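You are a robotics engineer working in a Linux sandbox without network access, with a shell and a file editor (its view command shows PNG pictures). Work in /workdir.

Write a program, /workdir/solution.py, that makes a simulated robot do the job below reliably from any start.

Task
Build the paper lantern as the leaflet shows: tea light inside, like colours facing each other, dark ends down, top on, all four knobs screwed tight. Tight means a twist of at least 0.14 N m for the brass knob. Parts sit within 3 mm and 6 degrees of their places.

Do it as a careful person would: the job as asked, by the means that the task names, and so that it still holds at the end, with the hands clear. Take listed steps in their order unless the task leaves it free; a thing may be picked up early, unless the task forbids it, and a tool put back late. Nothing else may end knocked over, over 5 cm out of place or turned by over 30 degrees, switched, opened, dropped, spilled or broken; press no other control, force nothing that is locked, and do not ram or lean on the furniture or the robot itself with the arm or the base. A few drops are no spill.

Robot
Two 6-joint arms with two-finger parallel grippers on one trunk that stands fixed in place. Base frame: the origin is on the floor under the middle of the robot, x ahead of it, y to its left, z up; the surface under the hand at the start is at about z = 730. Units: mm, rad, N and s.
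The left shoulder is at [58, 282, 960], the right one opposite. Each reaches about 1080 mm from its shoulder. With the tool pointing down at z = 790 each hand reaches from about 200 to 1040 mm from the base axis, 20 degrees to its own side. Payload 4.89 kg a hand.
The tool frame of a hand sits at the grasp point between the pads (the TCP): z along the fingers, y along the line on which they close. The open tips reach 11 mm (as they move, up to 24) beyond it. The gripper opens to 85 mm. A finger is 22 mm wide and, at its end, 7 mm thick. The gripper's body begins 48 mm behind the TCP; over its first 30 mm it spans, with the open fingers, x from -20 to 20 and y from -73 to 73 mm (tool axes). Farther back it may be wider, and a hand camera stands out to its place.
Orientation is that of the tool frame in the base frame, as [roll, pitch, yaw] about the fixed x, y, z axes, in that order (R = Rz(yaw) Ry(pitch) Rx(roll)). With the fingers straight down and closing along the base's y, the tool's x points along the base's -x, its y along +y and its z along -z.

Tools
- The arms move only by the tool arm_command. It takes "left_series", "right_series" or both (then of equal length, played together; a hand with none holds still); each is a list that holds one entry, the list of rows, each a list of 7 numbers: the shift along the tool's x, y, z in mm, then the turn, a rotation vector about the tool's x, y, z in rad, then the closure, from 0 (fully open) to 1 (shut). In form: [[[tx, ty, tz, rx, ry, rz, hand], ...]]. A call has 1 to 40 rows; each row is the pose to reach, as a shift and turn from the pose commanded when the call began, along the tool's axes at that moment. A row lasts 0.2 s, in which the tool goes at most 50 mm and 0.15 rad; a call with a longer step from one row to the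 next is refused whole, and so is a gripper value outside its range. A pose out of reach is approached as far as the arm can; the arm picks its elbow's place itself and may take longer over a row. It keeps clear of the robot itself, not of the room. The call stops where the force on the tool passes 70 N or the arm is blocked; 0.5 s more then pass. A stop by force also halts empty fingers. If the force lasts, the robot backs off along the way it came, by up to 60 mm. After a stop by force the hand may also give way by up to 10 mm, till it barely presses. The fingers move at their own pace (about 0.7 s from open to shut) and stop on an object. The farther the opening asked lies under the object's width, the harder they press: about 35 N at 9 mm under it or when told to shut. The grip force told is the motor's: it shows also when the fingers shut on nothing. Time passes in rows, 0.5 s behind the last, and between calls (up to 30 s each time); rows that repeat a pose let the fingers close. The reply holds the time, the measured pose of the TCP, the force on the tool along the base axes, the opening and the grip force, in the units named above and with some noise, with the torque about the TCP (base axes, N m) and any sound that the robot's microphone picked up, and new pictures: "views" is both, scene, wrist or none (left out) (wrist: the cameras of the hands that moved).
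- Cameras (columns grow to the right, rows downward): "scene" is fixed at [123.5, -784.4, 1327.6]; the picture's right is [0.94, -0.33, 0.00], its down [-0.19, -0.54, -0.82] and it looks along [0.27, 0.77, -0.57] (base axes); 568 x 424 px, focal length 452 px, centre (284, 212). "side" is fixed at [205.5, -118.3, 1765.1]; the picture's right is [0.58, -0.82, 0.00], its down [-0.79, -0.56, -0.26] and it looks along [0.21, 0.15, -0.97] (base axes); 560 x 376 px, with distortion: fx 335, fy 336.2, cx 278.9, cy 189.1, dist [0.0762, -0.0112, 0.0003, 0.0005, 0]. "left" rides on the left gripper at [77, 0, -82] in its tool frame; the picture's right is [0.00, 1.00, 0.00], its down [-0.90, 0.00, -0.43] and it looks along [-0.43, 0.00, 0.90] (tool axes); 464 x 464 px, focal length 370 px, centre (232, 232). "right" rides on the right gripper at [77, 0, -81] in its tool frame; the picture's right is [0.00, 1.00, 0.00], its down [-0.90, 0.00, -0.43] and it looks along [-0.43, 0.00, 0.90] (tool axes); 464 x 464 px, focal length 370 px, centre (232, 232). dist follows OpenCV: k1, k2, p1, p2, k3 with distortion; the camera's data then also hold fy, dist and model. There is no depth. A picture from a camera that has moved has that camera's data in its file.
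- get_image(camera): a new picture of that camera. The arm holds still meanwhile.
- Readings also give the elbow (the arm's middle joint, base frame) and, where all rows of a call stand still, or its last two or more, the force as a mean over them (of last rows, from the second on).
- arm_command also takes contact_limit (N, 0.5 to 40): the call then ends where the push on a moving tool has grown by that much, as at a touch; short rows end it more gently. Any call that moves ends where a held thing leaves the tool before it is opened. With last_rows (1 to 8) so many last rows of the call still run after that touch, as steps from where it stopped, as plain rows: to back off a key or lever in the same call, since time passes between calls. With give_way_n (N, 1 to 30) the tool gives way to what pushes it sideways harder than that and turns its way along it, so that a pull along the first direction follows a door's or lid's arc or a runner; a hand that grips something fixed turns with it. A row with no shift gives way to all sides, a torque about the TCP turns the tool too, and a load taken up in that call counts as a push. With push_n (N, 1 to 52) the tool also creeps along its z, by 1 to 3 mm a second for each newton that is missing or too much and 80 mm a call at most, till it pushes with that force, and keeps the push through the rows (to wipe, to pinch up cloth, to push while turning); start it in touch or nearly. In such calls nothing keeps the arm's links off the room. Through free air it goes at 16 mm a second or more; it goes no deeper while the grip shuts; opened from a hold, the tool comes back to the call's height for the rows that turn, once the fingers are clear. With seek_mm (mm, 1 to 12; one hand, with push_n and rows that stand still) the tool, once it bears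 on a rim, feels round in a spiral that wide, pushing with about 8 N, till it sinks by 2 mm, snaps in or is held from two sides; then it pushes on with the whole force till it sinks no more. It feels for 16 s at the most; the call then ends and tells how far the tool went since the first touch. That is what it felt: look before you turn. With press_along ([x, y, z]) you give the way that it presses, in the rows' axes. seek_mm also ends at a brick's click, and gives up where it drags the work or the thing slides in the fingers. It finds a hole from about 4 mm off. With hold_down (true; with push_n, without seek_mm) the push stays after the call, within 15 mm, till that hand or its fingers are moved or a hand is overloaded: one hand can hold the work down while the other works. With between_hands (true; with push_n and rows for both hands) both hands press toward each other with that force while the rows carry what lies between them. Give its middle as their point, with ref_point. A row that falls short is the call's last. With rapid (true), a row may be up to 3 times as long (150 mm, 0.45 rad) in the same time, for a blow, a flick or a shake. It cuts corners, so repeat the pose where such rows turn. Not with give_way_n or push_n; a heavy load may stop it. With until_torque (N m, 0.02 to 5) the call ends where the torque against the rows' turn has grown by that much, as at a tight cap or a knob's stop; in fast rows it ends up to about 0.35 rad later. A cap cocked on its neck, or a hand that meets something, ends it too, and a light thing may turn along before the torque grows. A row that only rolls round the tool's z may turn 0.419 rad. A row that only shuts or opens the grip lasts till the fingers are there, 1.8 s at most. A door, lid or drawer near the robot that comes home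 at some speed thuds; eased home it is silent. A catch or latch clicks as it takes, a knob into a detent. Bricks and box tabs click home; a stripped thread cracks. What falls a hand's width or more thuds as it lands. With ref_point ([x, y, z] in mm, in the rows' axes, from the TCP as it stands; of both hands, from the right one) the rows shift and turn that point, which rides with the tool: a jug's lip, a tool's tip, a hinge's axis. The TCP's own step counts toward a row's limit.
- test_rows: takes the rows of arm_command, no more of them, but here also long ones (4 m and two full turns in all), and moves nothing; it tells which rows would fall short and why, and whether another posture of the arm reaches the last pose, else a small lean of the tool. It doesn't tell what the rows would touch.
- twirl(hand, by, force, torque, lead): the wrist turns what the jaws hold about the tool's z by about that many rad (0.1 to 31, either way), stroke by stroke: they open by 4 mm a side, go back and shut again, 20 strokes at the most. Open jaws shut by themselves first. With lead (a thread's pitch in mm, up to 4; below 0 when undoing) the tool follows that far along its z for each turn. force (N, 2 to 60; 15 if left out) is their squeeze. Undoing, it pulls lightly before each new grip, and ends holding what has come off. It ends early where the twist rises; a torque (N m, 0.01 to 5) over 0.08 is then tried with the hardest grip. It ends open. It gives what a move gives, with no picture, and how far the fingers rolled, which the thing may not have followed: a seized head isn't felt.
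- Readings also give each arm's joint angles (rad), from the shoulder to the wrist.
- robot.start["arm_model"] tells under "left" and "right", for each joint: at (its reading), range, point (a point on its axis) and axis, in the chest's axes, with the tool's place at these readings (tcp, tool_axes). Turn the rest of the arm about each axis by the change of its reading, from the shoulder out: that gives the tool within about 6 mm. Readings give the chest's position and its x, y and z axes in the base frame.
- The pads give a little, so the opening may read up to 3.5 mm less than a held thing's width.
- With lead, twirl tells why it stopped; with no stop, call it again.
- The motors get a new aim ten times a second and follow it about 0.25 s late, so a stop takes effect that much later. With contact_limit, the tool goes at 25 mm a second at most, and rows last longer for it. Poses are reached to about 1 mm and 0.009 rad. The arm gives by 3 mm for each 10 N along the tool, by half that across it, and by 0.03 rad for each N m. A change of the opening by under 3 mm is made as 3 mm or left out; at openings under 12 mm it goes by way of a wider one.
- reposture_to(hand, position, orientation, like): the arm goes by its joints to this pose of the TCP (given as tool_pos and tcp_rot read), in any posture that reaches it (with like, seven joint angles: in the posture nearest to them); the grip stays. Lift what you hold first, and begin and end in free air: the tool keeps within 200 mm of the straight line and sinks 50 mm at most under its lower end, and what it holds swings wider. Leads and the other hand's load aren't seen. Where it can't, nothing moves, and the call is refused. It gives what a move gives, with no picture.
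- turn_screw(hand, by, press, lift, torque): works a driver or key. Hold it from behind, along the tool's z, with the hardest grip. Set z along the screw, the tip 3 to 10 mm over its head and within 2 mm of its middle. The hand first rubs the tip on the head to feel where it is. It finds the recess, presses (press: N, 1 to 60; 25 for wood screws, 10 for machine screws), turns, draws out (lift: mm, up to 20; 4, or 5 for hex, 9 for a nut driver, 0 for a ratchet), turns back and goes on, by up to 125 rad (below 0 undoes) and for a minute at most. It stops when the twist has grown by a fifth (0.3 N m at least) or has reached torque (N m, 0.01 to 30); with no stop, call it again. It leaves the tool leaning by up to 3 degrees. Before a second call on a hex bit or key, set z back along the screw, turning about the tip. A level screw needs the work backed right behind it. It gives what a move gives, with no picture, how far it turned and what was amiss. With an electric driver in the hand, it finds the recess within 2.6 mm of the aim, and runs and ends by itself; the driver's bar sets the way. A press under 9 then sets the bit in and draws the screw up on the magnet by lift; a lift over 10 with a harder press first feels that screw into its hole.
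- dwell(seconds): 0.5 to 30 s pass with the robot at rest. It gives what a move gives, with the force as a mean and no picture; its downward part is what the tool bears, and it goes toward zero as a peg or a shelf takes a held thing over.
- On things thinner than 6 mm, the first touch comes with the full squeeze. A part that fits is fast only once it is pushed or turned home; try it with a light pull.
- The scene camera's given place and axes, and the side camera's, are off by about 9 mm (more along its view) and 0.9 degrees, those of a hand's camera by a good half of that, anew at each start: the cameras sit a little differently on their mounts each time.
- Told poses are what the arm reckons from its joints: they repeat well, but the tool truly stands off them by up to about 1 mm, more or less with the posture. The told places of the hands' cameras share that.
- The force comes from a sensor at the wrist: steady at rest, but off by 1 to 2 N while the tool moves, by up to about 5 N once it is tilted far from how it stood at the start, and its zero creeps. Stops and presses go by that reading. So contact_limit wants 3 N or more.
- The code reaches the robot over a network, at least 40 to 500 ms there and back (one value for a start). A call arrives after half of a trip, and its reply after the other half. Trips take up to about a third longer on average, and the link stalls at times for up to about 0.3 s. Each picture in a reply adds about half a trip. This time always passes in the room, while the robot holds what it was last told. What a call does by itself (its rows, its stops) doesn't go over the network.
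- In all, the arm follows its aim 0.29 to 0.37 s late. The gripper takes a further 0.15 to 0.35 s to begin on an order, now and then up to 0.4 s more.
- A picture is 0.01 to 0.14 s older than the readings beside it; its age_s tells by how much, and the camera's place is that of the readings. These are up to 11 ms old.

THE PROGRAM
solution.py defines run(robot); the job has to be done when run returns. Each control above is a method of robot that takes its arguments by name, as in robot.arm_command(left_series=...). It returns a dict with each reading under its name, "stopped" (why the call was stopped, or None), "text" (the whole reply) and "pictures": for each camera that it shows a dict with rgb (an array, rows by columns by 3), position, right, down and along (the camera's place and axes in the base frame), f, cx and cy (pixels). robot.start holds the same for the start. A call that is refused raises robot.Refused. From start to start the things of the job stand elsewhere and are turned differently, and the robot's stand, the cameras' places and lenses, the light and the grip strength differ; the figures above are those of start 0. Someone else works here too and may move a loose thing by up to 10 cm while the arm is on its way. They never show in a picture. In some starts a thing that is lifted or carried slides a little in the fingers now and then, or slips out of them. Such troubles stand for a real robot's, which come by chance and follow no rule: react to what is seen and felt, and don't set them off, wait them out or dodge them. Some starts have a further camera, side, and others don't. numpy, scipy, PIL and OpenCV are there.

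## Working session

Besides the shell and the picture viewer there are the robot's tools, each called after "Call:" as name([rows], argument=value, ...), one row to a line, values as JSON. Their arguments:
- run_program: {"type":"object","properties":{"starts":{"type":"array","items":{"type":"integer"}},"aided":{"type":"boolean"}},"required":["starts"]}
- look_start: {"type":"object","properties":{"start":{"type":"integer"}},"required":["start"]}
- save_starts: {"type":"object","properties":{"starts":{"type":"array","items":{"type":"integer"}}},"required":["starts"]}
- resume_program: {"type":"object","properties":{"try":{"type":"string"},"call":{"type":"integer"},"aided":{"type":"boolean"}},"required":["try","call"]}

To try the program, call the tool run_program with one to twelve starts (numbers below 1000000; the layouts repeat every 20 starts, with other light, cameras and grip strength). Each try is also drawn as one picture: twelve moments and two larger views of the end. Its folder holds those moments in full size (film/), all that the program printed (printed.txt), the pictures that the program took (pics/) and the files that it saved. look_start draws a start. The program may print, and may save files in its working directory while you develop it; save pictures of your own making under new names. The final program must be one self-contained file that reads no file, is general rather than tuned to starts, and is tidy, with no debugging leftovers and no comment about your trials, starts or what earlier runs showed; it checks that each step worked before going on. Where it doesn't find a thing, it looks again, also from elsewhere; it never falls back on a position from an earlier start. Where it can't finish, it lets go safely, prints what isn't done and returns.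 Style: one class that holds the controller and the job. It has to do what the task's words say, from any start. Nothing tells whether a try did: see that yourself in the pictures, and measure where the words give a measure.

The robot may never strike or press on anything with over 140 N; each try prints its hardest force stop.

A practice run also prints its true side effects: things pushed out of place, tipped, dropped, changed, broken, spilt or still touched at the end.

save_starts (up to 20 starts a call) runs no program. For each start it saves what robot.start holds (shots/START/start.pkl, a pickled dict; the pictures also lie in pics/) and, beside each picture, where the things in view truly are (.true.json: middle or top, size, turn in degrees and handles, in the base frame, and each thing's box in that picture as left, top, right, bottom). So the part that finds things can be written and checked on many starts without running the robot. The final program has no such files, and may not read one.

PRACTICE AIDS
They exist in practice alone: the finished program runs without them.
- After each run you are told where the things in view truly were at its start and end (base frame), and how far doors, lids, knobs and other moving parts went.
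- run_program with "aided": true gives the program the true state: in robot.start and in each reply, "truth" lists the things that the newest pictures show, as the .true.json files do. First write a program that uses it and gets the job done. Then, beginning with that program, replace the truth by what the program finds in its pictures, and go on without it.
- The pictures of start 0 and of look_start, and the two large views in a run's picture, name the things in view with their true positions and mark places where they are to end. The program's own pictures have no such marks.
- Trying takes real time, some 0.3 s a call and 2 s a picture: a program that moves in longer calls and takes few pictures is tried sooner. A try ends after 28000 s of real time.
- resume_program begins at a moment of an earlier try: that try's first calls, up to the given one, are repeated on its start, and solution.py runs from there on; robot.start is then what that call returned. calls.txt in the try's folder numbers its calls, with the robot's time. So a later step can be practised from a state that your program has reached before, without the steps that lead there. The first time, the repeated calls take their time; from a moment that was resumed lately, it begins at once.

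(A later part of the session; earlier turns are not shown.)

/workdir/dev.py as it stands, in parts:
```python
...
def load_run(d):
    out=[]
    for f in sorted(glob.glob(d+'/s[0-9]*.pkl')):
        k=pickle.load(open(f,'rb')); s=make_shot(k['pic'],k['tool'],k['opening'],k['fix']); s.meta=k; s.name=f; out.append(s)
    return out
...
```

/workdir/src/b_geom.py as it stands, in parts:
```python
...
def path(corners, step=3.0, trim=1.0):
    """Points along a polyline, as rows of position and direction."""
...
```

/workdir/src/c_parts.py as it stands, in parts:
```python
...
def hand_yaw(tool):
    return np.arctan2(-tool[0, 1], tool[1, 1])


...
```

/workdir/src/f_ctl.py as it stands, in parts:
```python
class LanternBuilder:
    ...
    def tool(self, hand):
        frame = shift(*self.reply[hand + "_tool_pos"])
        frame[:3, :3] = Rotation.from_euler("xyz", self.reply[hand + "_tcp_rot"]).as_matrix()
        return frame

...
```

```bash
cd /workdir && cat ex6.py; echo ------; cat ex10.py; echo -----; cat ex7.py
```

```text
np.set_printoptions(precision=2, suppress=True, linewidth=200)
PARK = {'left': hand_down(480, 450, 1080), 'right': hand_down(480, -450, 1080)}
class X(Dev):
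    def travel(s, hand, goal, height=960):
        a = s.aim[hand]; z = max(height, a[2,3], goal[2,3])
        up, over = shift(z=z-a[2,3]) @ a, shift(z=z-goal[2,3]) @ goal
        mid = hand_down(*(up[:3,3]+over[:3,3])/2, (hand_yaw(up)+hand_yaw(over))/2)
        ways = [up, mid, over] if abs(hand_yaw(up)-hand_yaw(over)) > 2.5 else [up, over]
        ok = s.drive(hand, *ways, goal, rest=2)
        if not ok: s.st(hand, 'TRAVEL FAILED')
        return ok
    def st(s, hand, tag):
        r = s.reply
        print('   ', tag, 't', r['t'], s.tool(hand)[:3,3], 'F', r[hand+'_contact_force'], r[hand+'_torque'], 'w', r[hand+'_grip_width'], (r['stopped'] or '')[:70], [l for l in r['text'].split('\n') if not l.startswith(('left','right','chest','t:','stopped'))] or '')
    def calib(s, hand):
        s.travel(hand, viewpoint((500,0,730), 470, 0, CAMERA_LEAN)); sv = s.shoot(hand)
        B = find(sv, BASE, 730, sv.camera[:3,3], 300, slack=1)[0].frame
        s.top = find(sv, TOP, 730, sv.camera[:3,3], 300, slack=1)[0].frame
        sh=[]; fr=[]
        for yaw, lean, off in ((0,0.445,(0,0,0)),(1.5,0,(0,0,0)),(0,0,(0,70,0)),(0,-0.3,(0,0,0)),(0,0,(0,-70,0)),(-1.5,0,(0,0,0))):
            s.drive(hand, viewpoint(B[:3,3]+(0,0,50)+off, 290, yaw, lean), rest=2); sh.append(s.shoot(hand))
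            fr.append(find(sh[-1], BASE, 730, B[:3,3], 25, yaw_of(B), 0.08, slack=1, count=2)[0].frame)
        s.mount_fix[hand], s.base, sup = solve_mount(sh, fr); s.table = s.base[2,3]
        s.bases[hand] = s.base
        print(hand, 'base', s.base[:3,3], np.degrees(yaw_of(s.base)), np.array(sup))
    def settle(s, hand, goal, point=(0,0,0), tol=0.3):
        errs=[]
        for k in range(5):
            err = apply(goal, point) - apply(s.tool(hand), point); e = inverse(s.tool(hand)) @ goal
            errs.append((round(float(length(err[:2])),2), round(1000*float(length(turn_of(e))),1)))
            if length(err[:2]) < tol and length(turn_of(e)) < 0.005 or k==4: break
            a = s.aim[hand] @ e
            s.drive(hand, shift(z=3) @ a, a, step=1.5, rest=1, contact_limit=3)
        print('      settle', errs)
    def take(s, hand, part, guess, z, grip_z, w, height=960, tagn=''):
        yaw = yaw_of(guess); s.closure[hand] = 1-(w+18)/85
        f = guess
        for h in (max(930-z, grip_z+45), grip_z+45):
            s.travel(hand, hand_down(f[0,3], f[1,3], z+h, yaw), 0 if f is not guess else height); s.tag='look '+tagn; sh = s.shoot(hand)
            scr = [(shift(*f[:2,3], z), [block(70,70,0,28)])] if part is PANEL else ()
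            r = find(sh, part, z, f[:3,3], 12, yaw, 0.12, scr)[0]; f = r.frame
            if part.period > .1: yaw = yaw_of(f)
            print('  look', tagn, f[:3,3], np.degrees(yaw), r.support)
        g = hand_down(f[0,3], f[1,3], z+grip_z, yaw)
        s.drive(hand, shift(z=30) @ g); s.drive(hand, g, step=5, contact_limit=5); s.st(hand,'down')
        s.grip(hand, 0); s.st(hand,'grip'); held = inverse(s.tool(hand)) @ upright(*f[:3,3], yaw)
        s.drive(hand, shift(z=40) @ s.aim[hand], step=5, contact_limit=8); s.st(hand,'lift')
        return held
    def inhand(s, hand, sh, part, held, tagn):
        sp = {'post':[2,.4,2,.004,.02,.005],'panel':[2,.4,.5,.005,.02,.005],'top':[2,.5,2,.01,.02,.005]}.get(tagn,[2,.3,.5,0,0,0])
        r = fit([sh], part, sh.tool @ held, sp, 5.5)
        print('  held', tagn, r.values[:3], r.values[3:]*1000, r.support, r.sigma[:3])
        return inverse(sh.tool) @ r.frame
    def rebase(s, hand, sh, scr):
        r = fit([sh], BASE, s.base, [2,2,0,0,0,.02], 3.5, scr); s.base = r.frame
        print('  base', r.values[:2], r.values[2]*1000, r.support, r.count)
    def insert(s, hand, seat, entry, point):
        s.drive(hand, shift(z=entry+4) @ seat, step=15, rest=1)
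        for off in [(0,0)]+[(r*np.cos(a), r*np.sin(a)) for r in (.8,1.5) for a in np.arange(6)*np.pi/3]:
            g = shift(*off) @ seat
            s.settle(hand, shift(z=entry+4) @ g, point)
            ok = s.drive(hand, shift(z=-min(9,entry+2)) @ s.aim[hand], step=1, contact_limit=3); s.st(hand, f'entry {np.array(off)} {s.tool(hand)[2,3]-seat[2,3]:.1f}')
            if ok or entry < 5: break
            s.drive(hand, shift(z=seat[2,3]+entry+4-s.aim[hand][2,3]) @ s.aim[hand])
        else: raise RuntimeError('no entry')
        s.slide(hand, seat)
    def slide(s, hand, seat):
        for k in range(4):
            d = s.aim[hand][2,3]-seat[2,3]
            if d > 8:
                ok = s.drive(hand, shift(z=7) @ seat, step=4, contact_limit=5); s.st(hand, f'slide {s.tool(hand)[2,3]-seat[2,3]:.1f}')
        d = s.aim[hand][2,3]-seat[2,3]
        ok = s.drive(hand, shift(z=-5-d) @ s.aim[hand], step=1, contact_limit=4); s.st(hand, f'seat {s.tool(hand)[2,3]-seat[2,3]:.1f}')
    def release(s, hand, w):
        s.grip(hand, w+10); s.st(hand,'open'); s.drive(hand, shift(z=30) @ s.aim[hand], step=10)
    def save(s, name):
        _pk.dump({k:v for k,v in vars(s).items() if k not in ('robot','reply')}, open(name+'.pkl','wb')); print('SAVE', name, s.reply['t'])
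    def panel(c, h, g, side, scr):
        held = c.take(h, PANEL, g, c.table+7.4, 104, 2, tagn='panel')
        def place():
            p = c.base @ spin(z=side*np.pi/2) @ shift(y=50)
            return p @ spin(z=wrap(hand_yaw(p@inverse(held))+.4, np.pi)-.4-hand_yaw(p@inverse(held)))
        p = place(); inward = unit(c.base[:3,3]-p[:3,3])
        c.travel(h, shift(*25*inward) @ p @ shift(z=ROD_HEIGHT+8) @ inverse(held), 1000); c.tag='held panel'; sh=c.shoot(h); held=c.inhand(h,sh,PANEL,held,'panel'); 
        hs=[(sh.tool@held,[block(45,2,0,104)])]; c.rebase(h,sh,scr+hs); p=place(); gr=[]
        for x in (50,-50):
            r = fit([sh], POST, p @ shift(x,0,SOCKET_FLOOR), [.7,.7,.5,.003,.003,.05], 3.5, [q for q in scr if length(q[0][:2,3]-apply(p,(x,0,0))[:2])>5]+hs+[(p@shift(x), [block(2.6,2.6,127,145)])]); print('  post', x, r.values[:3], r.values[3:]*1000, r.support, r.count)
            gr.append(apply(r.frame, (-np.sign(x)*7.4,0,POST_HEIGHT)))
        mid=(gr[0]+gr[1])/2; d=gr[0]-gr[1]
        mouth = upright(*mid[:2], c.table+WALL_HEIGHT, np.arctan2(d[1],d[0])); print('  mouth', (inverse(p)@mouth)[:3,3], 1000*yaw_of(inverse(p)@mouth), length(d))
        tilt = spin(y=0.045); ih=inverse(held); ys=np.zeros(2); pt=held[:3,3]; tries=[0,0]
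        def at(z): return mouth @ upright(0, ys.mean(), z, (ys[0]-ys[1])/88) @ tilt @ ih
        def corners(): return apply(inverse(mouth)@c.tool(h)@held, [(44,0,0),(-44,0,0)])
        c.drive(h, at(5), step=15, rest=1)
        for k in range(16):
            c.settle(h, at(5), pt)
            ok = c.drive(h, shift(z=-11)@c.aim[h], step=1, contact_limit=3); cs=corners(); c.st(h, f'entry {ys} {cs.ravel()}')
            if ok: break
            w = int(cs[0,2] < -2); tries[w]+=1; ys[w] = (0,.6,-.6,1.2,-1.2,1.8,-1.8,0,.6,-.6,1.2,-1.2,0,0,0,0,0)[tries[w]]
            if w: ys[0]=cs[0,1]
            c.drive(h, at(5), step=3)
        else: raise RuntimeError('no entry')
        tilt=np.eye(4); ys=cs[:,1]
        c.drive(h, at(-10), step=1, contact_limit=5); c.st(h, 'level')
        c.slide(h, at(BASE_HEIGHT-WALL_HEIGHT)); c.release(h,4)
        scr.append((p, [block(42,2,0,125)]))

def run(robot):
    c = X(robot); c.bases={}
    T = robot.start['truth']
    G = lambda n, per=np.pi/2: [upright(*t['centre'][:2], t['foot_top_z'][0], wrap(np.radians(t['yaw']), per)) for t in T if n in t['name']]
    c.drive('right', PARK['right']); c.calib('left'); c.travel('left', PARK['left']); h='right'
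    c.calib(h); scr=[]
    held = c.take(h, LIGHT, G('tea')[0], c.table+7.4, 25, 38, tagn='light')
    c.travel(h, c.base @ shift(z=190) @ inverse(held)); c.tag='held light'; sh=c.shoot(h); held=c.inhand(h,sh,LIGHT,held,'light'); c.rebase(h,sh,[(sh.tool@held,[block(20,20,0,20)])])
    c.insert(h, c.base @ shift(z=RECESS_FLOOR) @ inverse(held), 3, held[:3,3]); c.release(h,38)
    for g, at in zip(G('post')[:4], [CORNERS[i] for i in (0,3,1,2)]):
        held = c.take(h, POST, g, c.table+7.4, 110, 18, tagn='post')
        c.travel(h, c.base @ shift(*at, ROD_HEIGHT+35) @ inverse(held), 1020); c.tag='held post'; sh=c.shoot(h); held=c.inhand(h,sh,POST,held,'post'); c.rebase(h,sh,scr+[(sh.tool@held,[block(9.5,9.5,0,110)])])
        c.insert(h, c.base @ shift(*at, SOCKET_FLOOR) @ inverse(held), ROD_HEIGHT-SOCKET_FLOOR, held[:3,3]); c.release(h,18)
        scr.append((c.base @ shift(*at, SOCKET_FLOOR), [block(10,10,0,110)]))
    c.travel(h, PARK[h]); 
    h='left'; c.base = c.bases['left'] @ inverse(c.bases['right']) @ c.base; c.table=c.base[2,3]
    for k, g in enumerate(G('paper', np.pi)):
        c.panel(h, g, (3,0,1,2)[k], scr)
    c.travel(h, viewpoint(c.base[:3,3]+(0,0,80), 260, yaw_of(c.base))); c.tag='walls'; sh=c.shoot(h); c.rebase(h,sh,scr)
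    c.save('walls')
    held = c.take(h, TOP, upright(*c.top[:3,3], wrap(yaw_of(c.top)+np.pi/2,np.pi)-np.pi/2), c.table, 50, 14, tagn='top')
    place = c.base @ spin(z=-np.pi/2)
    c.travel(h, place @ shift(30,0,ROD_HEIGHT+22) @ inverse(held), 1000); c.tag='held top'; sh=c.shoot(h); held=c.inhand(h,sh,TOP,held,'top'); c.rebase(h,sh,scr+[(sh.tool@held,[block(68,68,0,7)])])
    place = c.base @ spin(z=-np.pi/2)
    c.insert(h, place @ shift(z=WALL_HEIGHT) @ inverse(held), ROD_HEIGHT-WALL_HEIGHT, held[:3,3]); c.release(h,20)
    c.travel(h, PARK[h]); h='right'; c.lid = c.bases['right'] @ inverse(c.bases['left']) @ place @ shift(z=WALL_HEIGHT); c.table=c.bases[h][2,3]
    c.knobs=G('knob')
    c.travel(h, viewpoint(c.lid[:3,3], 260, 0)); c.tag='lid'; sh=c.shoot(h)
    r = fit([sh], TOP, c.lid, [3,3,2,0,0,.03], 5.5); c.lid=r.frame; print('  top', r.values, r.support, c.lid[:3,3])
    c.save('lid')
------
def run(robot):
    c = X(robot); c.bases={}; h='right'
    c.drive('left', PARK['left'])
    c.travel(h, viewpoint((500,0,730), 1090)); sv = c.shoot(h)
    B = find(sv, BASE, 730, sv.camera[:3,3], 300, slack=1)[0].frame
    sh=[]; fr=[]
    for yaw, lean, off, z in ((0,0.445,(0,0,0),965),(1.5,0,(0,0,0),960),(0,0,(0,70,0),960),(0,-0.3,(0,0,0),940),(0,0,(0,-70,0),960),(-1.5,0,(0,0,0),960)):
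        c.drive(h, viewpoint(B[:3,3]+(0,0,50)+off, z, yaw, lean), rest=2); sh.append(c.shoot(h))
        fr.append(find(sh[-1], BASE, 730, B[:3,3], 25, yaw_of(B), 0.08, slack=1, count=2)[0].frame)
    c.mount_fix[h], c.base, sup = solve_mount(sh, fr); print(c.base[:3,3], min(sup))
    c.travel(h, viewpoint((520,-300,730), 1090)); T=robot.get_image(camera=h)['truth']
    t=[t for t in T if 'knob' in t['name'] and t['tilt']][0]; p=np.array(t['centre'])
    c.tag='lying'; c.travel(h, viewpoint(p, 920)); s=c.shoot(h)
    p=min(brass_spots(s,740),key=lambda q:length(q-p))
    R=max((fit([s],KNOB,f,[4,2,2,.2,.03,0],3.5,pivot=11) for f in knob_rests(p)[2:]),key=lambda r:r.support); a=wrap(np.arctan2(R.frame[1,2],R.frame[0,2]),np.pi)
    for yaw in (a, a-np.sign(a)*np.pi):
        for lean,z in ((0.445,880),(0,880),(-0.3,880)):
            if not c.travel(h, viewpoint(p, z, yaw, lean), 930): continue
            c.shoot(h)
-----
def run(robot):
    c = X(robot); vars(c).update(_pk.load(open('/workdir/runs/008_start1/lid.pkl','rb'))); c.n_shot=0
    h='right'; top=c.lid
    RODS = model(hulls=[lathe([(2.3,7),(2.5,ROD_HEIGHT-WALL_HEIGHT-1.3),(1.2,ROD_HEIGHT-WALL_HEIGHT)],at) for at in CORNERS], blocks=TOP.blocks)
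    for k, (g, at) in enumerate(zip(c.knobs, CORNERS)):
        g = shift(*g[:3,3])
        held = c.take(h, KNOB, g, c.table-730.6+g[2,3], 28, 21, tagn='knob')
        c.travel(h, shift(*apply(top,(*at,40))) @ shift(25) @ inverse(held), 980); c.tag='held knob'; sh=c.shoot(h); held=c.inhand(h,sh,KNOB,held,'knob')
        scr=[(sh.tool@held,[block(11,11,0,22)])]
        r = fit([sh], TOP, top, [3,3,1,0,0,.03], 5.5, scr); top=r.frame; print('  top', r.values, r.support, top[:3,3])
        r = fit([sh], RODS, top, [.5,.5,.3,0,0,.005], 2.5, scr); print('  rods', r.values, r.support, r.count)
        g = shift(*apply(r.frame,(*at,0))[:2], c.table+ROD_HEIGHT) @ inverse(held)
        c.drive(h, shift(z=4)@g, step=15, rest=1); print((c.tool(h)-g)[:3,3])
        c.drive(h, shift(z=-14)@c.aim[h], step=1, contact_limit=4); c.st(h, f'touch {(c.tool(h)-g)[:3,3]}'); c.shoot(h)
        if k%2:
            for i in range(2):
                a=c.aim[h]; c.drive(h, a@spin(z=1.2), push_n=4); c.st(h, f'roll {(c.tool(h)-g)[:3,3]}')
        for i in range(6):
            c.reply = robot.twirl(hand=h, by=31, lead=0.8, torque=0.2); c.aim[h]=c.tool(h); c.st(h, f'twirl {(c.tool(h)-g)[:3,3]} {hand_yaw(c.tool(h)):.2f}'); c.shoot(h)
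            if c.reply['stopped'] or 'twist' in c.reply['text']: break
        print(c.reply['stopped'], [ (t['centre'],t['yaw']) for t in c.reply.get('truth',[]) if 'knob' in t['name']])
        c.release(h,21)
    c.travel(h, PARK[h])
```

```bash
cd /workdir && ls runs && cat runs/008_start1/printed.txt | cut -c1-220 | head -150
```

```text
002_start0
003_start4
004_start4
005_start1
006_start0
006_start13
006_start26
006_start47
006_start5
006_start9
007_start1
008_start1
009_start1
010_start1
011_start1
012_start0
012_start2
012_start3
012_start4
012_start5
012_start6
012_start7
012_start8
013_start24
013_start45
left base [434.46  -1.34 731.11] -1.6198508189884966 [0.97 0.96 0.97 0.96 0.96 0.95]
right base [435.37  -3.52 730.98] -1.496224536440275 [0.99 0.98 0.98 0.97 0.97 0.95]
  look light [ 431.68 -233.72  738.33] 1.0000000000000013 1.0
  look light [ 432.14 -233.76  738.26] 1.0000000000000013 1.0
    down t 68.4 [ 432.3 -233.8  762.5] F [0.3, 0.1, -0.4] [-0.01, 0.06, 0.01] w 56.1  
    grip t 70.9 [ 432.3 -233.8  762.6] F [-0.1, 0.1, -0.3] [-0.01, 0.0, 0.01] w 37.6  
    lift t 73.5 [ 431.7 -233.8  803.1] F [0.2, 0.6, -0.1] [-0.07, 0.03, -0.01] w 37.6  
  held light [ 0.5  -0.41 -0.06] [] 0.5641026 [0.31 0.15 0.4 ]
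  base [-0.18 -0.12] 0.8888652122651327 0.9723214 386.0116
      settle [(0.43, 3.0), (0.4, 3.0), (0.34, 6.0), (0.85, 8.1), (0.8, 3.0)]
    entry [0 0] 2.6 t 91.2 [435.2  -3.5 775. ] F [1.5, 0.6, 1.5] [-0.04, 0.12, 0.0] w 37.6  
    seat 2.5 t 92.6 [435.1  -3.5 774.9] F [1.4, 0.3, 0.6] [-0.02, 0.14, 0.0] w 37.6 stopped in row 3 (right hand): the force on the tool changed by as muc 
    open t 94.5 [435.1  -3.5 774.9] F [0.8, 0.0, -0.3] [0.0, 0.12, 0.0] w 47.9  
  look post [ 495.3  -157.74  738.41] 1.0940221610224368 0.98734176
  look post [ 495.09 -157.76  738.37] 1.1444982646776927 0.96202534
    down t 105.5 [ 495.  -157.   848.5] F [-0.3, 0.3, 0.6] [-0.05, -0.03, 0.0] w 36.3  
    grip t 107.5 [ 495.  -157.   848.6] F [-0.1, 0.6, 0.8] [-0.1, 0.01, -0.01] w 18.2  
    lift t 110.0 [ 494.8 -157.2  889.2] F [0.2, -0.5, -0.2] [0.06, 0.04, -0.01] w 18.2  
  held post [ 0.36 -0.06 -0.95] [ 0.43  6.03 -0.08] 0.9078014 [0.32 0.14 0.66]
  base [ 0.14 -0.46] -0.11786449308306633 0.9354648 304.96152
      settle [(0.43, 3.4), (0.36, 3.4), (0.43, 6.0), (0.89, 7.7), (0.68, 3.4)]
    entry [0 0] 122.7 t 126.8 [485.3  45.7 981.9] F [0.8, -0.1, -0.3] [0.02, 0.11, 0.0] w 18.2  
    slide 7.5 t 133.5 [485.9  45.5 866.7] F [0.4, 0.2, 0.0] [-0.03, 0.05, 0.0] w 18.2  
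    seat -1.5 t 136.9 [485.7  45.7 857.7] F [0.2, 0.4, 0.5] [-0.03, 0.04, -0.01] w 18.2 stopped in row 13 (right hand): the force on the tool changed by as mu 
    open t 138.8 [485.7  45.7 857.7] F [0.5, 0.6, 0.5] [-0.09, 0.08, -0.01] w 28.1  
  look post [ 495.78 -207.74  738.38] 1.4824865118485633 0.9683544
  look post [ 495.75 -207.71  738.41] 1.3056174994045815 0.96178347
    down t 149.7 [ 496.  -207.8  848.3] F [0.3, 0.4, 0.3] [-0.05, 0.05, 0.01] w 36.0  
    grip t 151.8 [ 496.  -207.8  848.3] F [0.0, 0.2, 0.1] [-0.02, 0.02, 0.01] w 18.5  
    lift t 154.2 [ 495.7 -207.8  888. ] F [0.4, 0.3, -0.4] [-0.05, 0.06, -0.02] w 18.5  
  held post [-0.03 -0.62  0.33] [3.19 2.84 0.98] 0.8865248 [0.36 0.13 0.55]
  base [-0.32  0.46] -0.0017704765769509592 0.91781247 257.9053
      settle [(0.31, 5.4), (0.23, 4.1)]
    entry [0 0] 122.4 t 164.2 [483.5 -53.8 979.9] F [0.0, 0.7, -0.7] [-0.1, 0.02, 0.01] w 18.2  
    slide 7.4 t 170.9 [483.7 -53.9 864.9] F [0.2, -0.4, -0.5] [0.06, 0.05, -0.01] w 18.2  
    seat -0.5 t 173.9 [483.7 -54.1 857. ] F [0.0, -0.4, 0.6] [0.05, -0.01, 0.01] w 18.2 stopped in row 11 (right hand): the force on the tool changed by as mu 
    open t 175.8 [483.7 -54.1 857.1] F [0.4, -0.4, 0.4] [0.04, 0.07, 0.01] w 28.1  
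  look post [ 496.66 -257.8   738.39] 1.4484534188655545 0.98101264
  look post [ 496.67 -257.74  738.4 ] 1.4496584790212015 0.9683544
    down t 186.0 [ 497.1 -257.3  848.4] F [0.1, 0.4, -0.1] [-0.06, 0.03, 0.01] w 36.0  
    grip t 188.1 [ 497.1 -257.5  848.5] F [0.5, 0.3, 0.1] [-0.07, 0.08, 0.01] w 18.2  
    lift t 190.8 [ 496.7 -257.7  888.1] F [0.3, 0.5, 0.1] [-0.07, 0.05, 0.0] w 18.2  
  held post [ 0.52  0.59 -1.2 ] [ 0.92  9.76 -1.18] 0.8498453 [0.31 0.15 0.69]
  base [0.49 0.8 ] 0.5886486532931876 0.9524574 259.06842
      settle [(0.43, 3.4), (0.43, 5.8), (0.31, 3.4), (0.31, 3.4), (1.3, 10.2)]
    entry [0 0] 123.0 t 207.6 [385.4  48.3 982.3] F [0.6, 0.6, -0.4] [-0.09, 0.03, 0.01] w 18.2  
    slide 7.3 t 214.2 [386.3  48.7 866.6] F [2.9, 0.6, 0.5] [-0.05, 0.02, 0.0] w 18.2  
    seat -1.7 t 217.4 [386.1  48.4 857.6] F [0.3, 0.3, 0.7] [-0.05, 0.03, 0.0] w 18.2 stopped in row 12 (right hand): the force on the tool changed by as mu 
    open t 219.3 [386.1  48.4 857.6] F [0.0, 0.4, 0.0] [-0.07, 0.01, 0.0] w 28.1  
  look post [ 497.28 -308.12  738.4 ] 1.3107241817859778 0.98734176
  look post [ 497.45 -307.61  738.41] 1.4409654631815927 0.93630576
    down t 230.7 [ 497.2 -307.8  848.4] F [0.3, 0.8, 0.2] [-0.11, 0.06, 0.0] w 36.0  
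    grip t 232.6 [ 497.2 -307.8  848.5] F [0.3, 0.7, 0.6] [-0.09, 0.05, 0.0] w 18.2  
    lift t 235.1 [ 497.3 -307.6  888.9] F [0.2, 0.7, -0.4] [-0.09, 0.04, -0.02] w 18.2  
  held post [-0.05 -0.26 -0.76] [4.93 3.   0.1 ] 0.87234044 [0.29 0.13 0.62]
  base [-0.23 -0.67] -2.7093660304334124 0.95103914 195.91406
      settle [(0.34, 5.2), (0.55, 8.2), (0.93, 7.1), (0.22, 4.8)]
    entry [0 0] 123.0 t 249.6 [383.5 -51.1 981.8] F [-0.3, 0.1, -0.3] [-0.01, -0.02, 0.0] w 18.2  
    slide 6.8 t 256.4 [383.6 -51.3 865.6] F [0.1, 0.0, 0.0] [0.02, 0.02, 0.01] w 18.2  
    seat -1.4 t 259.6 [383.7 -51.2 857.4] F [-0.2, 0.6, 0.4] [-0.06, 0.01, 0.01] w 18.2 stopped in row 12 (right hand): the force on the tool changed by as mu 
    open t 261.5 [383.7 -51.2 857.4] F [0.0, 0.8, -0.2] [-0.12, 0.01, 0.0] w 28.1  
  look panel [378.06 227.64 738.51] 89.01849358421293 1.0
  look panel [378.07 227.88 738.53] 88.9108699633028 0.9917355
    down t 279.3 [378.4 227.6 842.8] F [-0.2, 0.0, 0.8] [0.04, -0.02, 0.01] w 20.1  
    grip t 281.3 [378.4 227.6 842.8] F [-0.2, 0.1, 0.8] [0.02, -0.01, 0.01] w 2.0  
    lift t 284.0 [378.3 227.7 882.9] F [-0.2, -0.1, -0.1] [0.04, -0.02, -0.03] w 2.0  
  held panel [-0.83 -0.16 -0.06] [ 6.41 -2.   -0.39] 0.8235294 [0.29 0.17 0.5 ]
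  base [0.22 0.03] 1.3786382719051438 0.8783347 181.81528
  post 50 [-0.58 -0.16 -0.22] [-0.18 -1.91  6.31] 0.819835 157.40833
  post -50 [ 0.14 -0.38  0.08] [  0.13   1.66 -12.66] 0.94127214 199.5497
  mouth [ -0.24  -0.34 127.  ] 3.524875855528113 84.08838464023061
      settle [(0.2, 6.8), (0.66, 6.4), (1.3, 7.5), (0.77, 4.2), (0.75, 4.2)]
    entry [0. 0.] [ 43.92  -0.99  -7.75 -43.98  -0.7   -3.62] t 304.6 [483.9  -8.1 956.6] F [0.0, -0.1, 0.4] [0.03, -0.02, 0.01] w 2.0  
    level t 306.7 [483.9  -3.9 953.4] F [0.0, -0.4, 0.3] [0.07, -0.01, 0.0] w 2.0  
    slide 7.2 t 312.2 [483.6  -3.1 862.6] F [0.2, -0.2, 0.3] [0.06, -0.07, 0.02] w 2.0  
    seat 1.4 t 314.7 [483.6  -3.1 856.8] F [-0.3, -0.4, 1.2] [0.06, -0.07, 0.0] w 2.0 stopped in row 8 (left hand): the force on the tool changed by as much 
    open t 316.6 [483.6  -3.1 856.8] F [-0.3, -0.2, 0.5] [0.05, -0.05, 0.0] w 13.9  
  look panel [422.95 227.18 738.54] 89.00114564763344 0.9925373
  look panel [422.84 227.08 738.46] 88.93293602238992 0.992126
    down t 331.1 [422.6 227.1 843. ] F [-0.4, 0.2, 0.8] [0.01, -0.06, -0.02] w 20.1  
    grip t 333.0 [422.8 227.2 843. ] F [1.0, 0.4, 0.7] [-0.04, -0.11, 0.06] w 2.0  
    lift t 335.7 [422.7 227.3 882.3] F [-0.3, 0.1, -0.1] [0.02, -0.03, -0.02] w 2.0  
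  held panel [-0.8   0.77 -0.06] [-2.19 -0.46 -2.64] 0.75730383 [0.41 0.1  0.37]
  base [-0.32 -0.26] 0.19305338046073614 0.7889137 144.37122
  post 50 [-0.65  0.16 -0.17] [ 0.29 -1.22 -0.75] 0.9102564 142.0
  post -50 [0.51 0.24 0.08] [0.7  2.37 0.92] 0.91513944 192.17928
  mouth [ -0.01   0.15 127.  ] -0.5105382110559201 83.64224253521873
      settle [(0.27, 5.1), (0.72, 8.8), (0.62, 4.6), (0.62, 4.6), (0.77, 6.8)]
    entry [0. 0.] [ 43.75   0.95  -8.85 -44.14   0.69  -4.4 ] t 353.6 [441.7  48.  955.9] F [-0.5, -0.3, 0.5] [0.06, -0.08, -0.01] w 2.0  
    level t 355.7 [437.1  48.5 952.8] F [0.2, -0.1, 0.4] [0.02, 0.01, -0.02] w 2.0  
    slide 7.1 t 361.2 [436.9  48.6 862.8] F [-0.2, -0.2, 0.9] [0.06, -0.02, 0.01] w 2.0  
    seat 1.2 t 364.1 [437.1  48.7 856.9] F [0.0, -0.2, 1.2] [0.02, -0.01, -0.01] w 2.0 stopped in row 10 (left hand): the force on the tool changed by as muc 
    open t 366.0 [435.8  48.6 856.9] F [0.2, 0.0, 0.9] [0.0, 0.03, -0.01] w 13.9  
  look panel [467.07 226.22 738.49] 88.71351747075447 0.9851852
  look panel [466.88 226.33 738.49] 88.78371786241817 0.9918699
    down t 377.9 [467.  226.5 843. ] F [-0.1, -0.1, 0.5] [0.03, -0.03, -0.01] w 20.1  
    grip t 379.8 [467.1 226.5 843.1] F [0.4, -0.1, 0.5] [0.03, -0.09, -0.03] w 2.0  
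    lift t 382.5 [467.2 226.4 882.8] F [-0.1, 0.0, 0.0] [0.01, 0.0, -0.02] w 0.0 stopped in row 8 (left hand): the held thing left the tool; the comman 
  held panel [-0.5   0.38  0.  ] [-4.31 -2.31 -1.86] 0.107396215 [1.7  0.29 0.5 ]
  base [ 0.38 -0.09] -0.8958318570952781 0.8718029 153.43732
  post 50 [-0.17  0.54 -0.06] [ 0.08 -0.74  1.04] 0.79411316 158.02852
  post -50 [-0.37 -0.19  0.01] [-0.63  0.29 10.22] 0.9175799 163.32922
  mouth [ -0.29   0.24 127.  ] 6.621346367324569 85.29101731770312
      settle [(0.31, 2.7), (0.45, 6.0), (0.41, 3.5), (0.62, 7.6), (0.13, 6.5)]
    entry [0. 0.] [ 43.69  -0.83  -7.99 -44.23  -0.27  -4.15] t 403.6 [383.2  -5.1 956.5] F [-0.5, 0.3, 0.7] [-0.05, -0.07, -0.01] w 0.0  
    level t 405.7 [382.7  -0.9 953.4] F [0.4, -0.1, 0.5] [0.04, 0.05, 0.0] w 0.0  
    slide 7.4 t 411.2 [382.8  -0.9 863.1] F [-0.4, -0.1, 0.4] [0.02, -0.04, -0.01] w 0.0  
    seat -4.5 t 414.5 [383.1  -0.7 851.2] F [-0.2, 0.2, 0.7] [0.0, -0.02, 0.0] w 0.0  
    open t 416.6 [383.1  -0.7 851.2] F [-0.2, 0.2, 0.8] [-0.01, -0.02, 0.0] w 13.9  
  look panel [511.92 225.2  738.55] 88.90252482539579 0.97761196
  look panel [511.87 225.55 738.46] 88.7820832331169 1.0
    down t 430.9 [511.8 225.4 842.2] F [-0.1, 0.1, 0.9] [0.01, 0.01, 0.0] w 20.1  
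    grip t 433.0 [512.  225.3 842.3] F [0.7, -0.2, 0.8] [0.04, -0.06, 0.04] w 2.0  
    lift t 435.6 [511.6 225.5 882.4] F [0.1, 0.0, 0.1] [0.02, 0.02, -0.03] w 2.0  
  held panel [-1.38  0.55 -0.01] [-2.85 -0.15 -3.44] 0.75788224 [0.67 0.1  0.44]
  base [-0.46  0.91] 2.168051076339015 0.8050152 118.337234
  post 50 [-0.46 -0.03 -0.16] [-0.26 -1.05 12.52] 0.8614063 131.79517
  post -50 [ 0.23 -0.72  0.12] [ -0.32   2.31 -13.13] 0.92583466 146.28188
  mouth [ -0.04  -0.44 127.  ] 8.268487378545053 84.14231671241612
      settle [(0.29, 3.4)]
    entry [0. 0.] [ 43.67   0.11  -8.44 -44.23   0.25  -4.32] t 445.6 [438.5 -52.3 955.4] F [0.2, -0.3, 0.8] [0.06, 0.03, -0.02] w 2.0  
    level t 447.9 [434.1 -51.9 951.9] F [0.1, 0.2, 0.4] [0.0, 0.02, -0.02] w 2.0  
    slide 7.0 t 453.4 [434.1 -52.1 862. ] F [-0.1, -0.1, 0.8] [0.03, 0.0, 0.0] w 2.0  
    seat 1.4 t 455.7 [434.1 -52.3 856.4] F [0.3, -0.2, 1.3] [0.03, 0.06, 0.01] w 2.0 stopped in row 8 (left hand): the force on the tool changed by as much 
    open t 457.6 [434.1 -52.4 856.4] F [0.4, -0.3, 1.1] [0.05, 0.06, 0.01] w 13.9  
  base [ 0.83 -0.56] -0.8381401149388895 0.8692704 89.53485
SAVE walls 461.5
  look top [601.46  62.46 731.05] -89.73734221803682 0.94175446
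  look top [601.54  61.95 730.99] -89.70877706722133 0.9501291
    down t 472.8 [601.8  61.9 781.1] F [-0.5, 0.0, 0.9] [0.03, -0.05, 0.01] w 32.0  
    grip t 474.6 [601.8  62.  781.1] F [-0.1, 0.3, 0.4] [-0.02, -0.01, -0.01] w 13.9  
    lift t 477.1 [601.5  62.  820.7] F [0.3, 0.2, -0.4] [-0.01, 0.05, -0.02] w 13.9  
  held top [-0.04 -0.29 -0.07] [ 0.73  7.29 -0.8 ] 0.7599517 [0.07 0.05 0.15]
  base [-0.69  0.08] -6.1958901010094625 0.7867323 54.28453
      settle [(0.5, 2.1), (0.42, 2.1), (1.11, 2.1), (0.33, 7.1), (0.32, 2.1)]
    entry [0 0] 12.6 t 493.8 [435.1  -0.9 920.9] F [0.0, -0.3, 0.3] [0.06, 0.01, -0.01] w 13.9  
    slide 6.8 t 495.0 [435.3  -0.9 915.1] F [0.0, 0.0, 0.0] [0.02, 0.0, 0.01] w 13.9  
    seat 4.1 t 496.9 [435.4  -1.  912.4] F [0.3, -0.2, -0.2] [0.05, 0.04, 0.0] w 13.9 stopped in row 6 (left hand): the force on the tool changed by as much 
    open t 498.8 [435.4  -1.  912.3] F [0.2, -0.1, 0.8] [0.03, 0.03, -0.01] w 29.7  
  top [-0.36  0.55 -0.24 -0.  ] 0.8439182 [435.78  -3.05 857.74]
SAVE lid 509.2
```

View /workdir/start0/pics/000_scene.png

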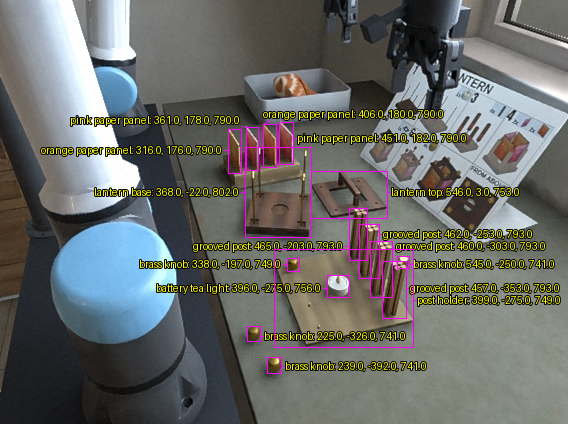

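```bash
cd /workdir && python3 -c "
import json
d=json.load(open('shots/4/pics/000_side.true.json')) if __import__('os').path.exists('shots/4/pics/000_side.true.json') else json.load(open('shots/4/pics/000_scene.true.json'))
for t in (d if isinstance(d,list) else d.get('things',d)): print(t)
"; ls shots/4/pics
```

```text
{'name': 'lantern base', 'centre': [463.0, 75.0, 802.0], 'size': [136.0, 136.0, 145.0], 'yaw': -75.0, 'tilt': 0, 'foot_top_z': [730.0, 875.0], 'box': [247, 179, 329, 271]}
{'name': 'battery tea light', 'centre': [487.0, -175.0, 756.0], 'size': [38.0, 38.0, 36.0], 'yaw': -96.0, 'tilt': 0, 'foot_top_z': [738.0, 774.0], 'box': [378, 184, 395, 202]}
{'name': 'grooved post', 'centre': [559.0, -108.0, 793.0], 'size': [18.0, 18.0, 110.0], 'yaw': -96.0, 'tilt': 0, 'foot_top_z': [738.0, 848.0], 'box': [344, 150, 361, 178]}
{'name': 'grooved post', 'centre': [554.0, -158.0, 793.0], 'size': [18.0, 18.0, 110.0], 'yaw': -96.0, 'tilt': 0, 'foot_top_z': [738.0, 848.0], 'box': [365, 147, 384, 175]}
{'name': 'grooved post', 'centre': [549.0, -207.0, 793.0], 'size': [18.0, 18.0, 110.0], 'yaw': -96.0, 'tilt': 0, 'foot_top_z': [738.0, 848.0], 'box': [385, 144, 406, 172]}
{'name': 'grooved post', 'centre': [543.0, -257.0, 793.0], 'size': [18.0, 18.0, 110.0], 'yaw': -96.0, 'tilt': 0, 'foot_top_z': [738.0, 848.0], 'box': [405, 140, 429, 169]}
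{'name': 'orange paper panel', 'centre': [427.0, 310.0, 790.0], 'size': [88.0, 2.0, 104.0], 'yaw': -87.0, 'tilt': 0, 'foot_top_z': [738.0, 842.0], 'box': [160, 255, 208, 277]}
{'name': 'pink paper panel', 'centre': [472.0, 312.0, 790.0], 'size': [88.0, 2.0, 104.0], 'yaw': -87.0, 'tilt': 0, 'foot_top_z': [738.0, 842.0], 'box': [155, 234, 203, 257]}
{'name': 'orange paper panel', 'centre': [517.0, 314.0, 790.0], 'size': [88.0, 2.0, 104.0], 'yaw': -87.0, 'tilt': 0, 'foot_top_z': [738.0, 842.0], 'box': [150, 214, 198, 238]}
{'name': 'pink paper panel', 'centre': [562.0, 315.0, 790.0], 'size': [88.0, 2.0, 104.0], 'yaw': -87.0, 'tilt': 0, 'foot_top_z': [738.0, 842.0], 'box': [146, 195, 193, 219]}
{'name': 'lantern top', 'centre': [646.0, 103.0, 753.0], 'size': [136.0, 136.0, 46.0], 'yaw': -83.0, 'tilt': 0, 'foot_top_z': [730.0, 776.0], 'box': [220, 132, 292, 199]}
{'name': 'brass knob', 'centre': [433.0, -94.0, 749.0], 'size': [21.0, 21.0, 22.0], 'yaw': -96.0, 'tilt': 0, 'foot_top_z': [738.0, 759.0], 'box': [356, 218, 367, 228]}
{'name': 'brass knob', 'centre': [642.0, -298.0, 741.0], 'size': [21.0, 21.0, 22.0], 'yaw': 81.0, 'tilt': 0, 'foot_top_z': [730.0, 751.0], 'box': [406, 122, 416, 132]}
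{'name': 'brass knob', 'centre': [649.0, -176.0, 741.0], 'size': [21.0, 21.0, 22.0], 'yaw': 7.0, 'tilt': 0, 'foot_top_z': [730.0, 751.0], 'box': [359, 131, 368, 141]}
{'name': 'brass knob', 'centre': [636.0, -208.0, 740.0], 'size': [21.0, 21.0, 22.0], 'yaw': 104.0, 'tilt': 86, 'foot_top_z': [726.0, 754.0], 'box': [372, 132, 382, 142]}
{'name': 'panel holder', 'centre': [494.0, 313.0, 748.0], 'size': [130.0, 190.0, 36.0], 'yaw': -87.0, 'tilt': 0, 'foot_top_z': [730.0, 766.0], 'box': [146, 199, 222, 295]}
000_left.json
000_left.png
000_left.true.json
000_right.json
000_right.png
000_right.true.json
000_scene.json
000_scene.png
000_scene.true.json
000_side.json
000_side.png
000_side.true.json
```

```bash
cd /workdir && cat ex8.py ex9.py; ls runs/012_start0; python3 - <<'E'
from dev import *
for d in ['runs/012_start0','runs/008_start1']:
    for s in load_run(d): print(s.name[-8:], s.meta['hand'], s.meta['tag'], s.tool[:3,3], round(hand_yaw(s.tool),2), end=' | ')
    print()
E
```

```text
def run(robot):
    c = X(robot); h='right'
    def ky():
        return [t['yaw'] for t in robot.get_image(camera='right')['truth'] if 'knob' in t['name'] and abs(t['centre'][1]-45)<10][0]
    c.grip(h,0); print('grip', c.reply['right_torque'], c.reply['right_grasp_force'], ky())
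    def go(n, d):
        for i in range(n):
            c.reply = r = robot.arm_command(right_series=[[[0,0,0,0,0,d,1]]])
            print(f"{np.degrees(hand_yaw(c.tool(h))):.1f} knob {ky()} tz {r['right_torque'][2]} w {r['right_grip_width']} g {r['right_grasp_force']}", r.get('heard') or '')
    go(22,-0.05); print('--'); go(40,0.05)
    for tq in (0.2,0.25,0.3,0.4):
        c.reply = robot.twirl(hand=h, by=3, lead=0.8, torque=tq, force=60); c.st(h, f'twirl {tq} {ky()}')
def run(robot):
    c = X(robot); c.bases={}
    c.drive('right', PARK['right']); c.tag='calib'; c.calib('left'); c.tag='survey'
    for p in ((480,230),(650,50)):
        c.travel('left', viewpoint((*p,730), 470, 0, CAMERA_LEAN)); c.shoot('left')
    c.travel('left', PARK['left']); c.tag='calib'; c.calib('right'); c.tag='survey'
    for p in ((480,0),(450,-230),(400,-380),(680,-330),(700,0)):
        c.travel('right', viewpoint((*p,730), 470, 0, CAMERA_LEAN)); c.shoot('right')
    c.save('cal')
    seen={}
    for f in sorted(__import__('glob').glob('s0*.pkl')):
        for t in _pk.load(open(f,'rb'))['truth']: seen[t['name'],tuple(t['centre'])]=t
    _pk.dump(list(seen.values()), open('truth.pkl','wb'))
    c.tag='knob'
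    for t in seen.values():
        if 'knob' in t['name']:
            for yaw,lean in ((0,0.2),(1.5,0.2)):
                c.travel('right', viewpoint(t['centre'], 270, yaw, lean), 940); c.shoot('right')
    import sys; sys.stdout.flush()
cal.pkl
calls.txt
film
film.png
pics
printed.txt
s000.pkl
s001.pkl
s002.pkl
s003.pkl
s004.pkl
s005.pkl
s006.pkl
s007.pkl
s008.pkl
s009.pkl
s010.pkl
s011.pkl
s012.pkl
s013.pkl
s014.pkl
s015.pkl
s016.pkl
s017.pkl
s018.pkl
s019.pkl
s020.pkl
s021.pkl
s022.pkl
s023.pkl
s024.pkl
s025.pkl
s026.pkl
s027.pkl
s028.pkl
solution.py
truth.pkl
s000.pkl left calib [ 534.3    0.1 1092.7] -0.0 | s001.pkl left calib [403.8 -21.6 965.8] -0.0 | s002.pkl left calib [366.8 -69.3 962.6] 1.5 | s003.pkl left calib [322.1  48.9 962.6] 0.0 | s004.pkl left calib [270.6 -21.6 940.9] 0.0 | s005.pkl left calib [322.2 -91.7 962.1] 0.0 | s006.pkl left calib [366.9  26.1 962.3] -1.5 | s007.pkl left survey [ 514.   230.2 1092.7] -0.0 | s008.pkl left survey [ 684.2   50.  1092. ] -0.0 | s009.pkl right calib [ 533.5    0.3 1092.3] 0.0 | s010.pkl right calib [405.  -22.6 962. ] 0.0 | s011.pkl right calib [367.  -70.6 959.4] 1.5 | s012.pkl right calib [322.4  47.6 959. ] 0.0 | s013.pkl right calib [271.7 -22.4 936.7] -0.0 | s014.pkl right calib [322.4 -92.8 959.6] 0.0 | s015.pkl right calib [367.2  25.  959.3] -1.5 | s016.pkl right survey [ 514.3    0.2 1092.9] 0.0 | s017.pkl right survey [ 484.1 -230.1 1092.7] 0.0 | s018.pkl right survey [ 434.2 -379.6 1093.1] 0.0 | s019.pkl right survey [ 714.  -330.4 1092.7] 0.0 | s020.pkl right survey [ 724.3 -135.3 1091.1] 0.0 | s021.pkl right knob [ 331.3 -196.1  915.9] -0.0 | s022.pkl right knob [ 337.3 -202.2  915.3] 1.5 | s023.pkl right knob [ 538.5 -249.4  907.1] 0.0 | s024.pkl right knob [ 544.4 -256.1  907.4] 1.5 | s025.pkl right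 knob [ 232.3 -391.4  907.4] 0.0 | s026.pkl right knob [ 238.6 -397.7  907.2] 1.5 | s027.pkl right knob [ 218.5 -325.9  911.4] 0.0 | s028.pkl right knob [ 224.6 -332.   907.3] 1.5 | 
s000.pkl left  [ 533.8    0.4 1092.9] -0.0 | s001.pkl left  [466.1  -0.3 953.4] -0.0 | s002.pkl left  [428.8 -48.8 950.5] 1.5 | s003.pkl left  [383.5  69.4 950.5] 0.0 | s004.pkl left  [332.8  -1.1 928.7] 0.0 | s005.pkl left  [383.3 -70.7 950.7] 0.0 | s006.pkl left  [428.7  47.6 950.6] -1.5 | s007.pkl right  [ 534.2   -0.2 1092.1] 0.0 | s008.pkl right  [470.9 -12.7 964.9] 0.0 | s009.pkl right  [433.7 -60.  962.6] 1.5 | s010.pkl right  [388.9  57.8 962.5] 0.0 | s011.pkl right  [338.  -12.9 940.6] -0.01 | s012.pkl right  [389.2 -83.  962.7] 0.0 | s013.pkl right  [433.6  35.1 962.4] -1.5 | s014.pkl right look light [ 431.3 -233.2  930. ] 0.01 | s015.pkl right look light [ 432.2 -233.2  807.9] 0.02 | s016.pkl right held light [435.5  -3.6 945.7] -0.02 | s017.pkl right look post [ 494.3 -155.8  931. ] 0.02 | s018.pkl right look post [ 495.  -157.2  893.6] 0.02 | s019.pkl right held post [ 485.9   46.2 1020.8] -0.02 | s020.pkl right look post [ 495.8 -207.3  929.8] 0.02 | s021.pkl right look post [ 495.5 -208.   893.1] 0.03 | s022.pkl right held post [ 484.2  -55.4 1019.7] -0.02 | s023.pkl right look post [ 496.9 -257.1  930.2] 0.02 | s024.pkl right look post [ 497.1 -257.2  893.6] 0.03 | s025.pkl right held post [ 386.6   47.7 1020.3] -0.02 | s026.pkl right look post [ 496.2 -307.4  930.7] 0.01 | s027.pkl right look post [ 496.5 -308.6  893.6] 0.02 | s028.pkl right held post [ 384.   -51.1 1020.3] -0.02 | s029.pkl left look panel [379.2 226.6 929.8] 1.55 | s030.pkl left look panel [377.8 227.7 887.8] 1.55 | s031.pkl left held panel [458.3  -1.9 988.1] -1.6 | s032.pkl left look panel [424.3 225.7 929.8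] 1.56 | s033.pkl left look panel [423.2 226.8 887.2] 1.56 | s034.pkl left held panel [435.3  24.  988.7] -0.03 | s035.pkl left look panel [468.4 225.  930.5] 1.55 | s036.pkl left look panel [466.3 225.8 888.2] 1.55 | s037.pkl left held panel [408.8  -1.1 987.8] -1.6 | s038.pkl left look panel [513.9 224.2 930.4] 1.56 | s039.pkl left look panel [512.2 225.3 887.4] 1.56 | s040.pkl left held panel [433.3 -26.8 987.3] -0.03 | s041.pkl left walls [398.9   0.9 963.7] -0.03 | s042.pkl left look top [604.4  51.4 930. ] -1.57 | s043.pkl left look top [601.4  63.2 825.4] -1.57 | s044.pkl left held top [434.7 -30.7 947.9] -1.6 | s045.pkl right lid [ 400.3   -4.2 1011.2] 0.0 | 
```

```bash
cd /workdir && python3 - <<'E'
import json,glob,numpy as np
for k in range(20):
    T={}
    for f in glob.glob(f'shots/{k}/pics/*.true.json'):
        d=json.load(open(f))
        for t in (d if isinstance(d,list) else d.get('things',d)):
            T[(t['name'],tuple(t['centre']))]=t
    T=list(T.values())
    def g(n): return [(int(t['centre'][0]),int(t['centre'][1]),int(t['yaw']))+(('T',t['tilt']) if t['tilt'] else ()) for t in T if n in t['name']]
    print(k,'B',g('base'),'H',g('post holder'),'R',g('panel holder'),'T',g('top'),'K',[x[:2]+x[3:] for x in g('knob')], sorted({t['name'] for t in T}-{'lantern base','battery tea light','grooved post','orange paper panel','pink paper panel','lantern top','brass knob','panel holder','post holder'}))
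E
```

```text
0 B [(368, -22, -113)] H [(399, -275, -93)] R [] T [(546, 3, -92)] K [(338, -197), (545, -250), (239, -392), (225, -326)] []
1 B [(435, -3, -92)] H [] R [] T [(602, 61, -90)] K [(368, -159), (389, -396), (298, -231), (491, -396)] ['lantern leaflet']
2 B [(428, -4, -105)] H [] R [] T [(617, 79, -96)] K [(375, -155), (304, -273), (576, -240), (357, -383)] ['orange t-shirt']
3 B [(469, -65, -101)] H [] R [(485, 146, -106)] T [(665, -29, -88)] K [(425, -255), (638, -359), (352, -455), (419, -513)] []
4 B [(463, 75, -75)] H [] R [(494, 313, -87)] T [(646, 103, -83)] K [(433, -94), (642, -298), (649, -176), (636, -208, 'T', 86)] []
5 B [(519, -44, -66)] H [] R [(533, 180, -89)] T [(700, 1, -90)] K [(475, -205), (677, -316), (435, -430), (387, -383, 'T', 86)] []
6 B [(383, -64, -96)] H [(390, -330, -90)] R [] T [(562, -44, -91)] K [(325, -255), (594, -307), (424, -487), (250, -387)] []
7 B [(519, 1, -60)] H [] R [(531, 237, -72)] T [(700, 50, -90)] K [(475, -155), (445, -381), (389, -253), (770, -211)] []
8 B [(433, 32, -99)] H [(440, -230, -90)] R [] T [(600, 50, -90)] K [(375, -155), (582, -260), (298, -242), (280, -344)] []
9 B [(422, 15, -101)] H [(440, -230, -90)] R [] T [(589, 68, -90)] K [(375, -155), (586, -224), (534, -314), (287, -215)] []
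10 B [(482, -7, -91)] H [] R [(484, 186, -106)] T [(642, 10, -92)] K [(425, -205), (403, -432), (348, -295), (703, -251)] []
11 B [(366, 78, -93)] H [] R [] T [(544, 105, -84)] K [(325, -105), (539, -254), (532, -182), (265, -236)] ['lantern leaflet']
12 B [(529, -9, -99)] H [] R [(545, 256, -105)] T [(714, 61, -96)] K [(475, -155), (696, -242), (391, -304), (392, -236)] []
13 B [(573, 49, -97)] H [] R [(594, 296, -94)] T [(756, 102, -92)] K [(525, -105), (442, -265), (456, -180), (562, -243)] []
14 B [(476, 81, -70)] H [(484, -174, -93)] R [] T [(670, 104, -75)] K [(422, -96), (653, -182), (623, -266), (423, -321)] []
15 B [(414, 61, -96)] H [] R [(442, 314, -85)] T [(590, 124, -80)] K [(375, -105), (281, -166), (379, -279), (278, -313)] []
16 B [(362, 137, -95)] H [(390, -130, -90)] R [] T [(550, 150, -90)] K [(325, -55), (530, -177), (543, -116), (379, -302)] []
17 B [(419, 143, -98)] H [(440, -130, -90)] R [] T [(589, 161, -92)] K [(375, -55), (297, -227), (579, -193), (351, -269)] []
18 B [(423, -9, -91)] H [(440, -280, -90)] R [] T [(616, 9, -86)] K [(375, -205), (603, -307), (295, -264), (575, -452)] []
19 B [(474, 63, -70)] H [] R [(488, 287, -96)] T [(661, 102, -90)] K [(425, -105), (628, -320), (347, -210), (494, -353)] []
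```

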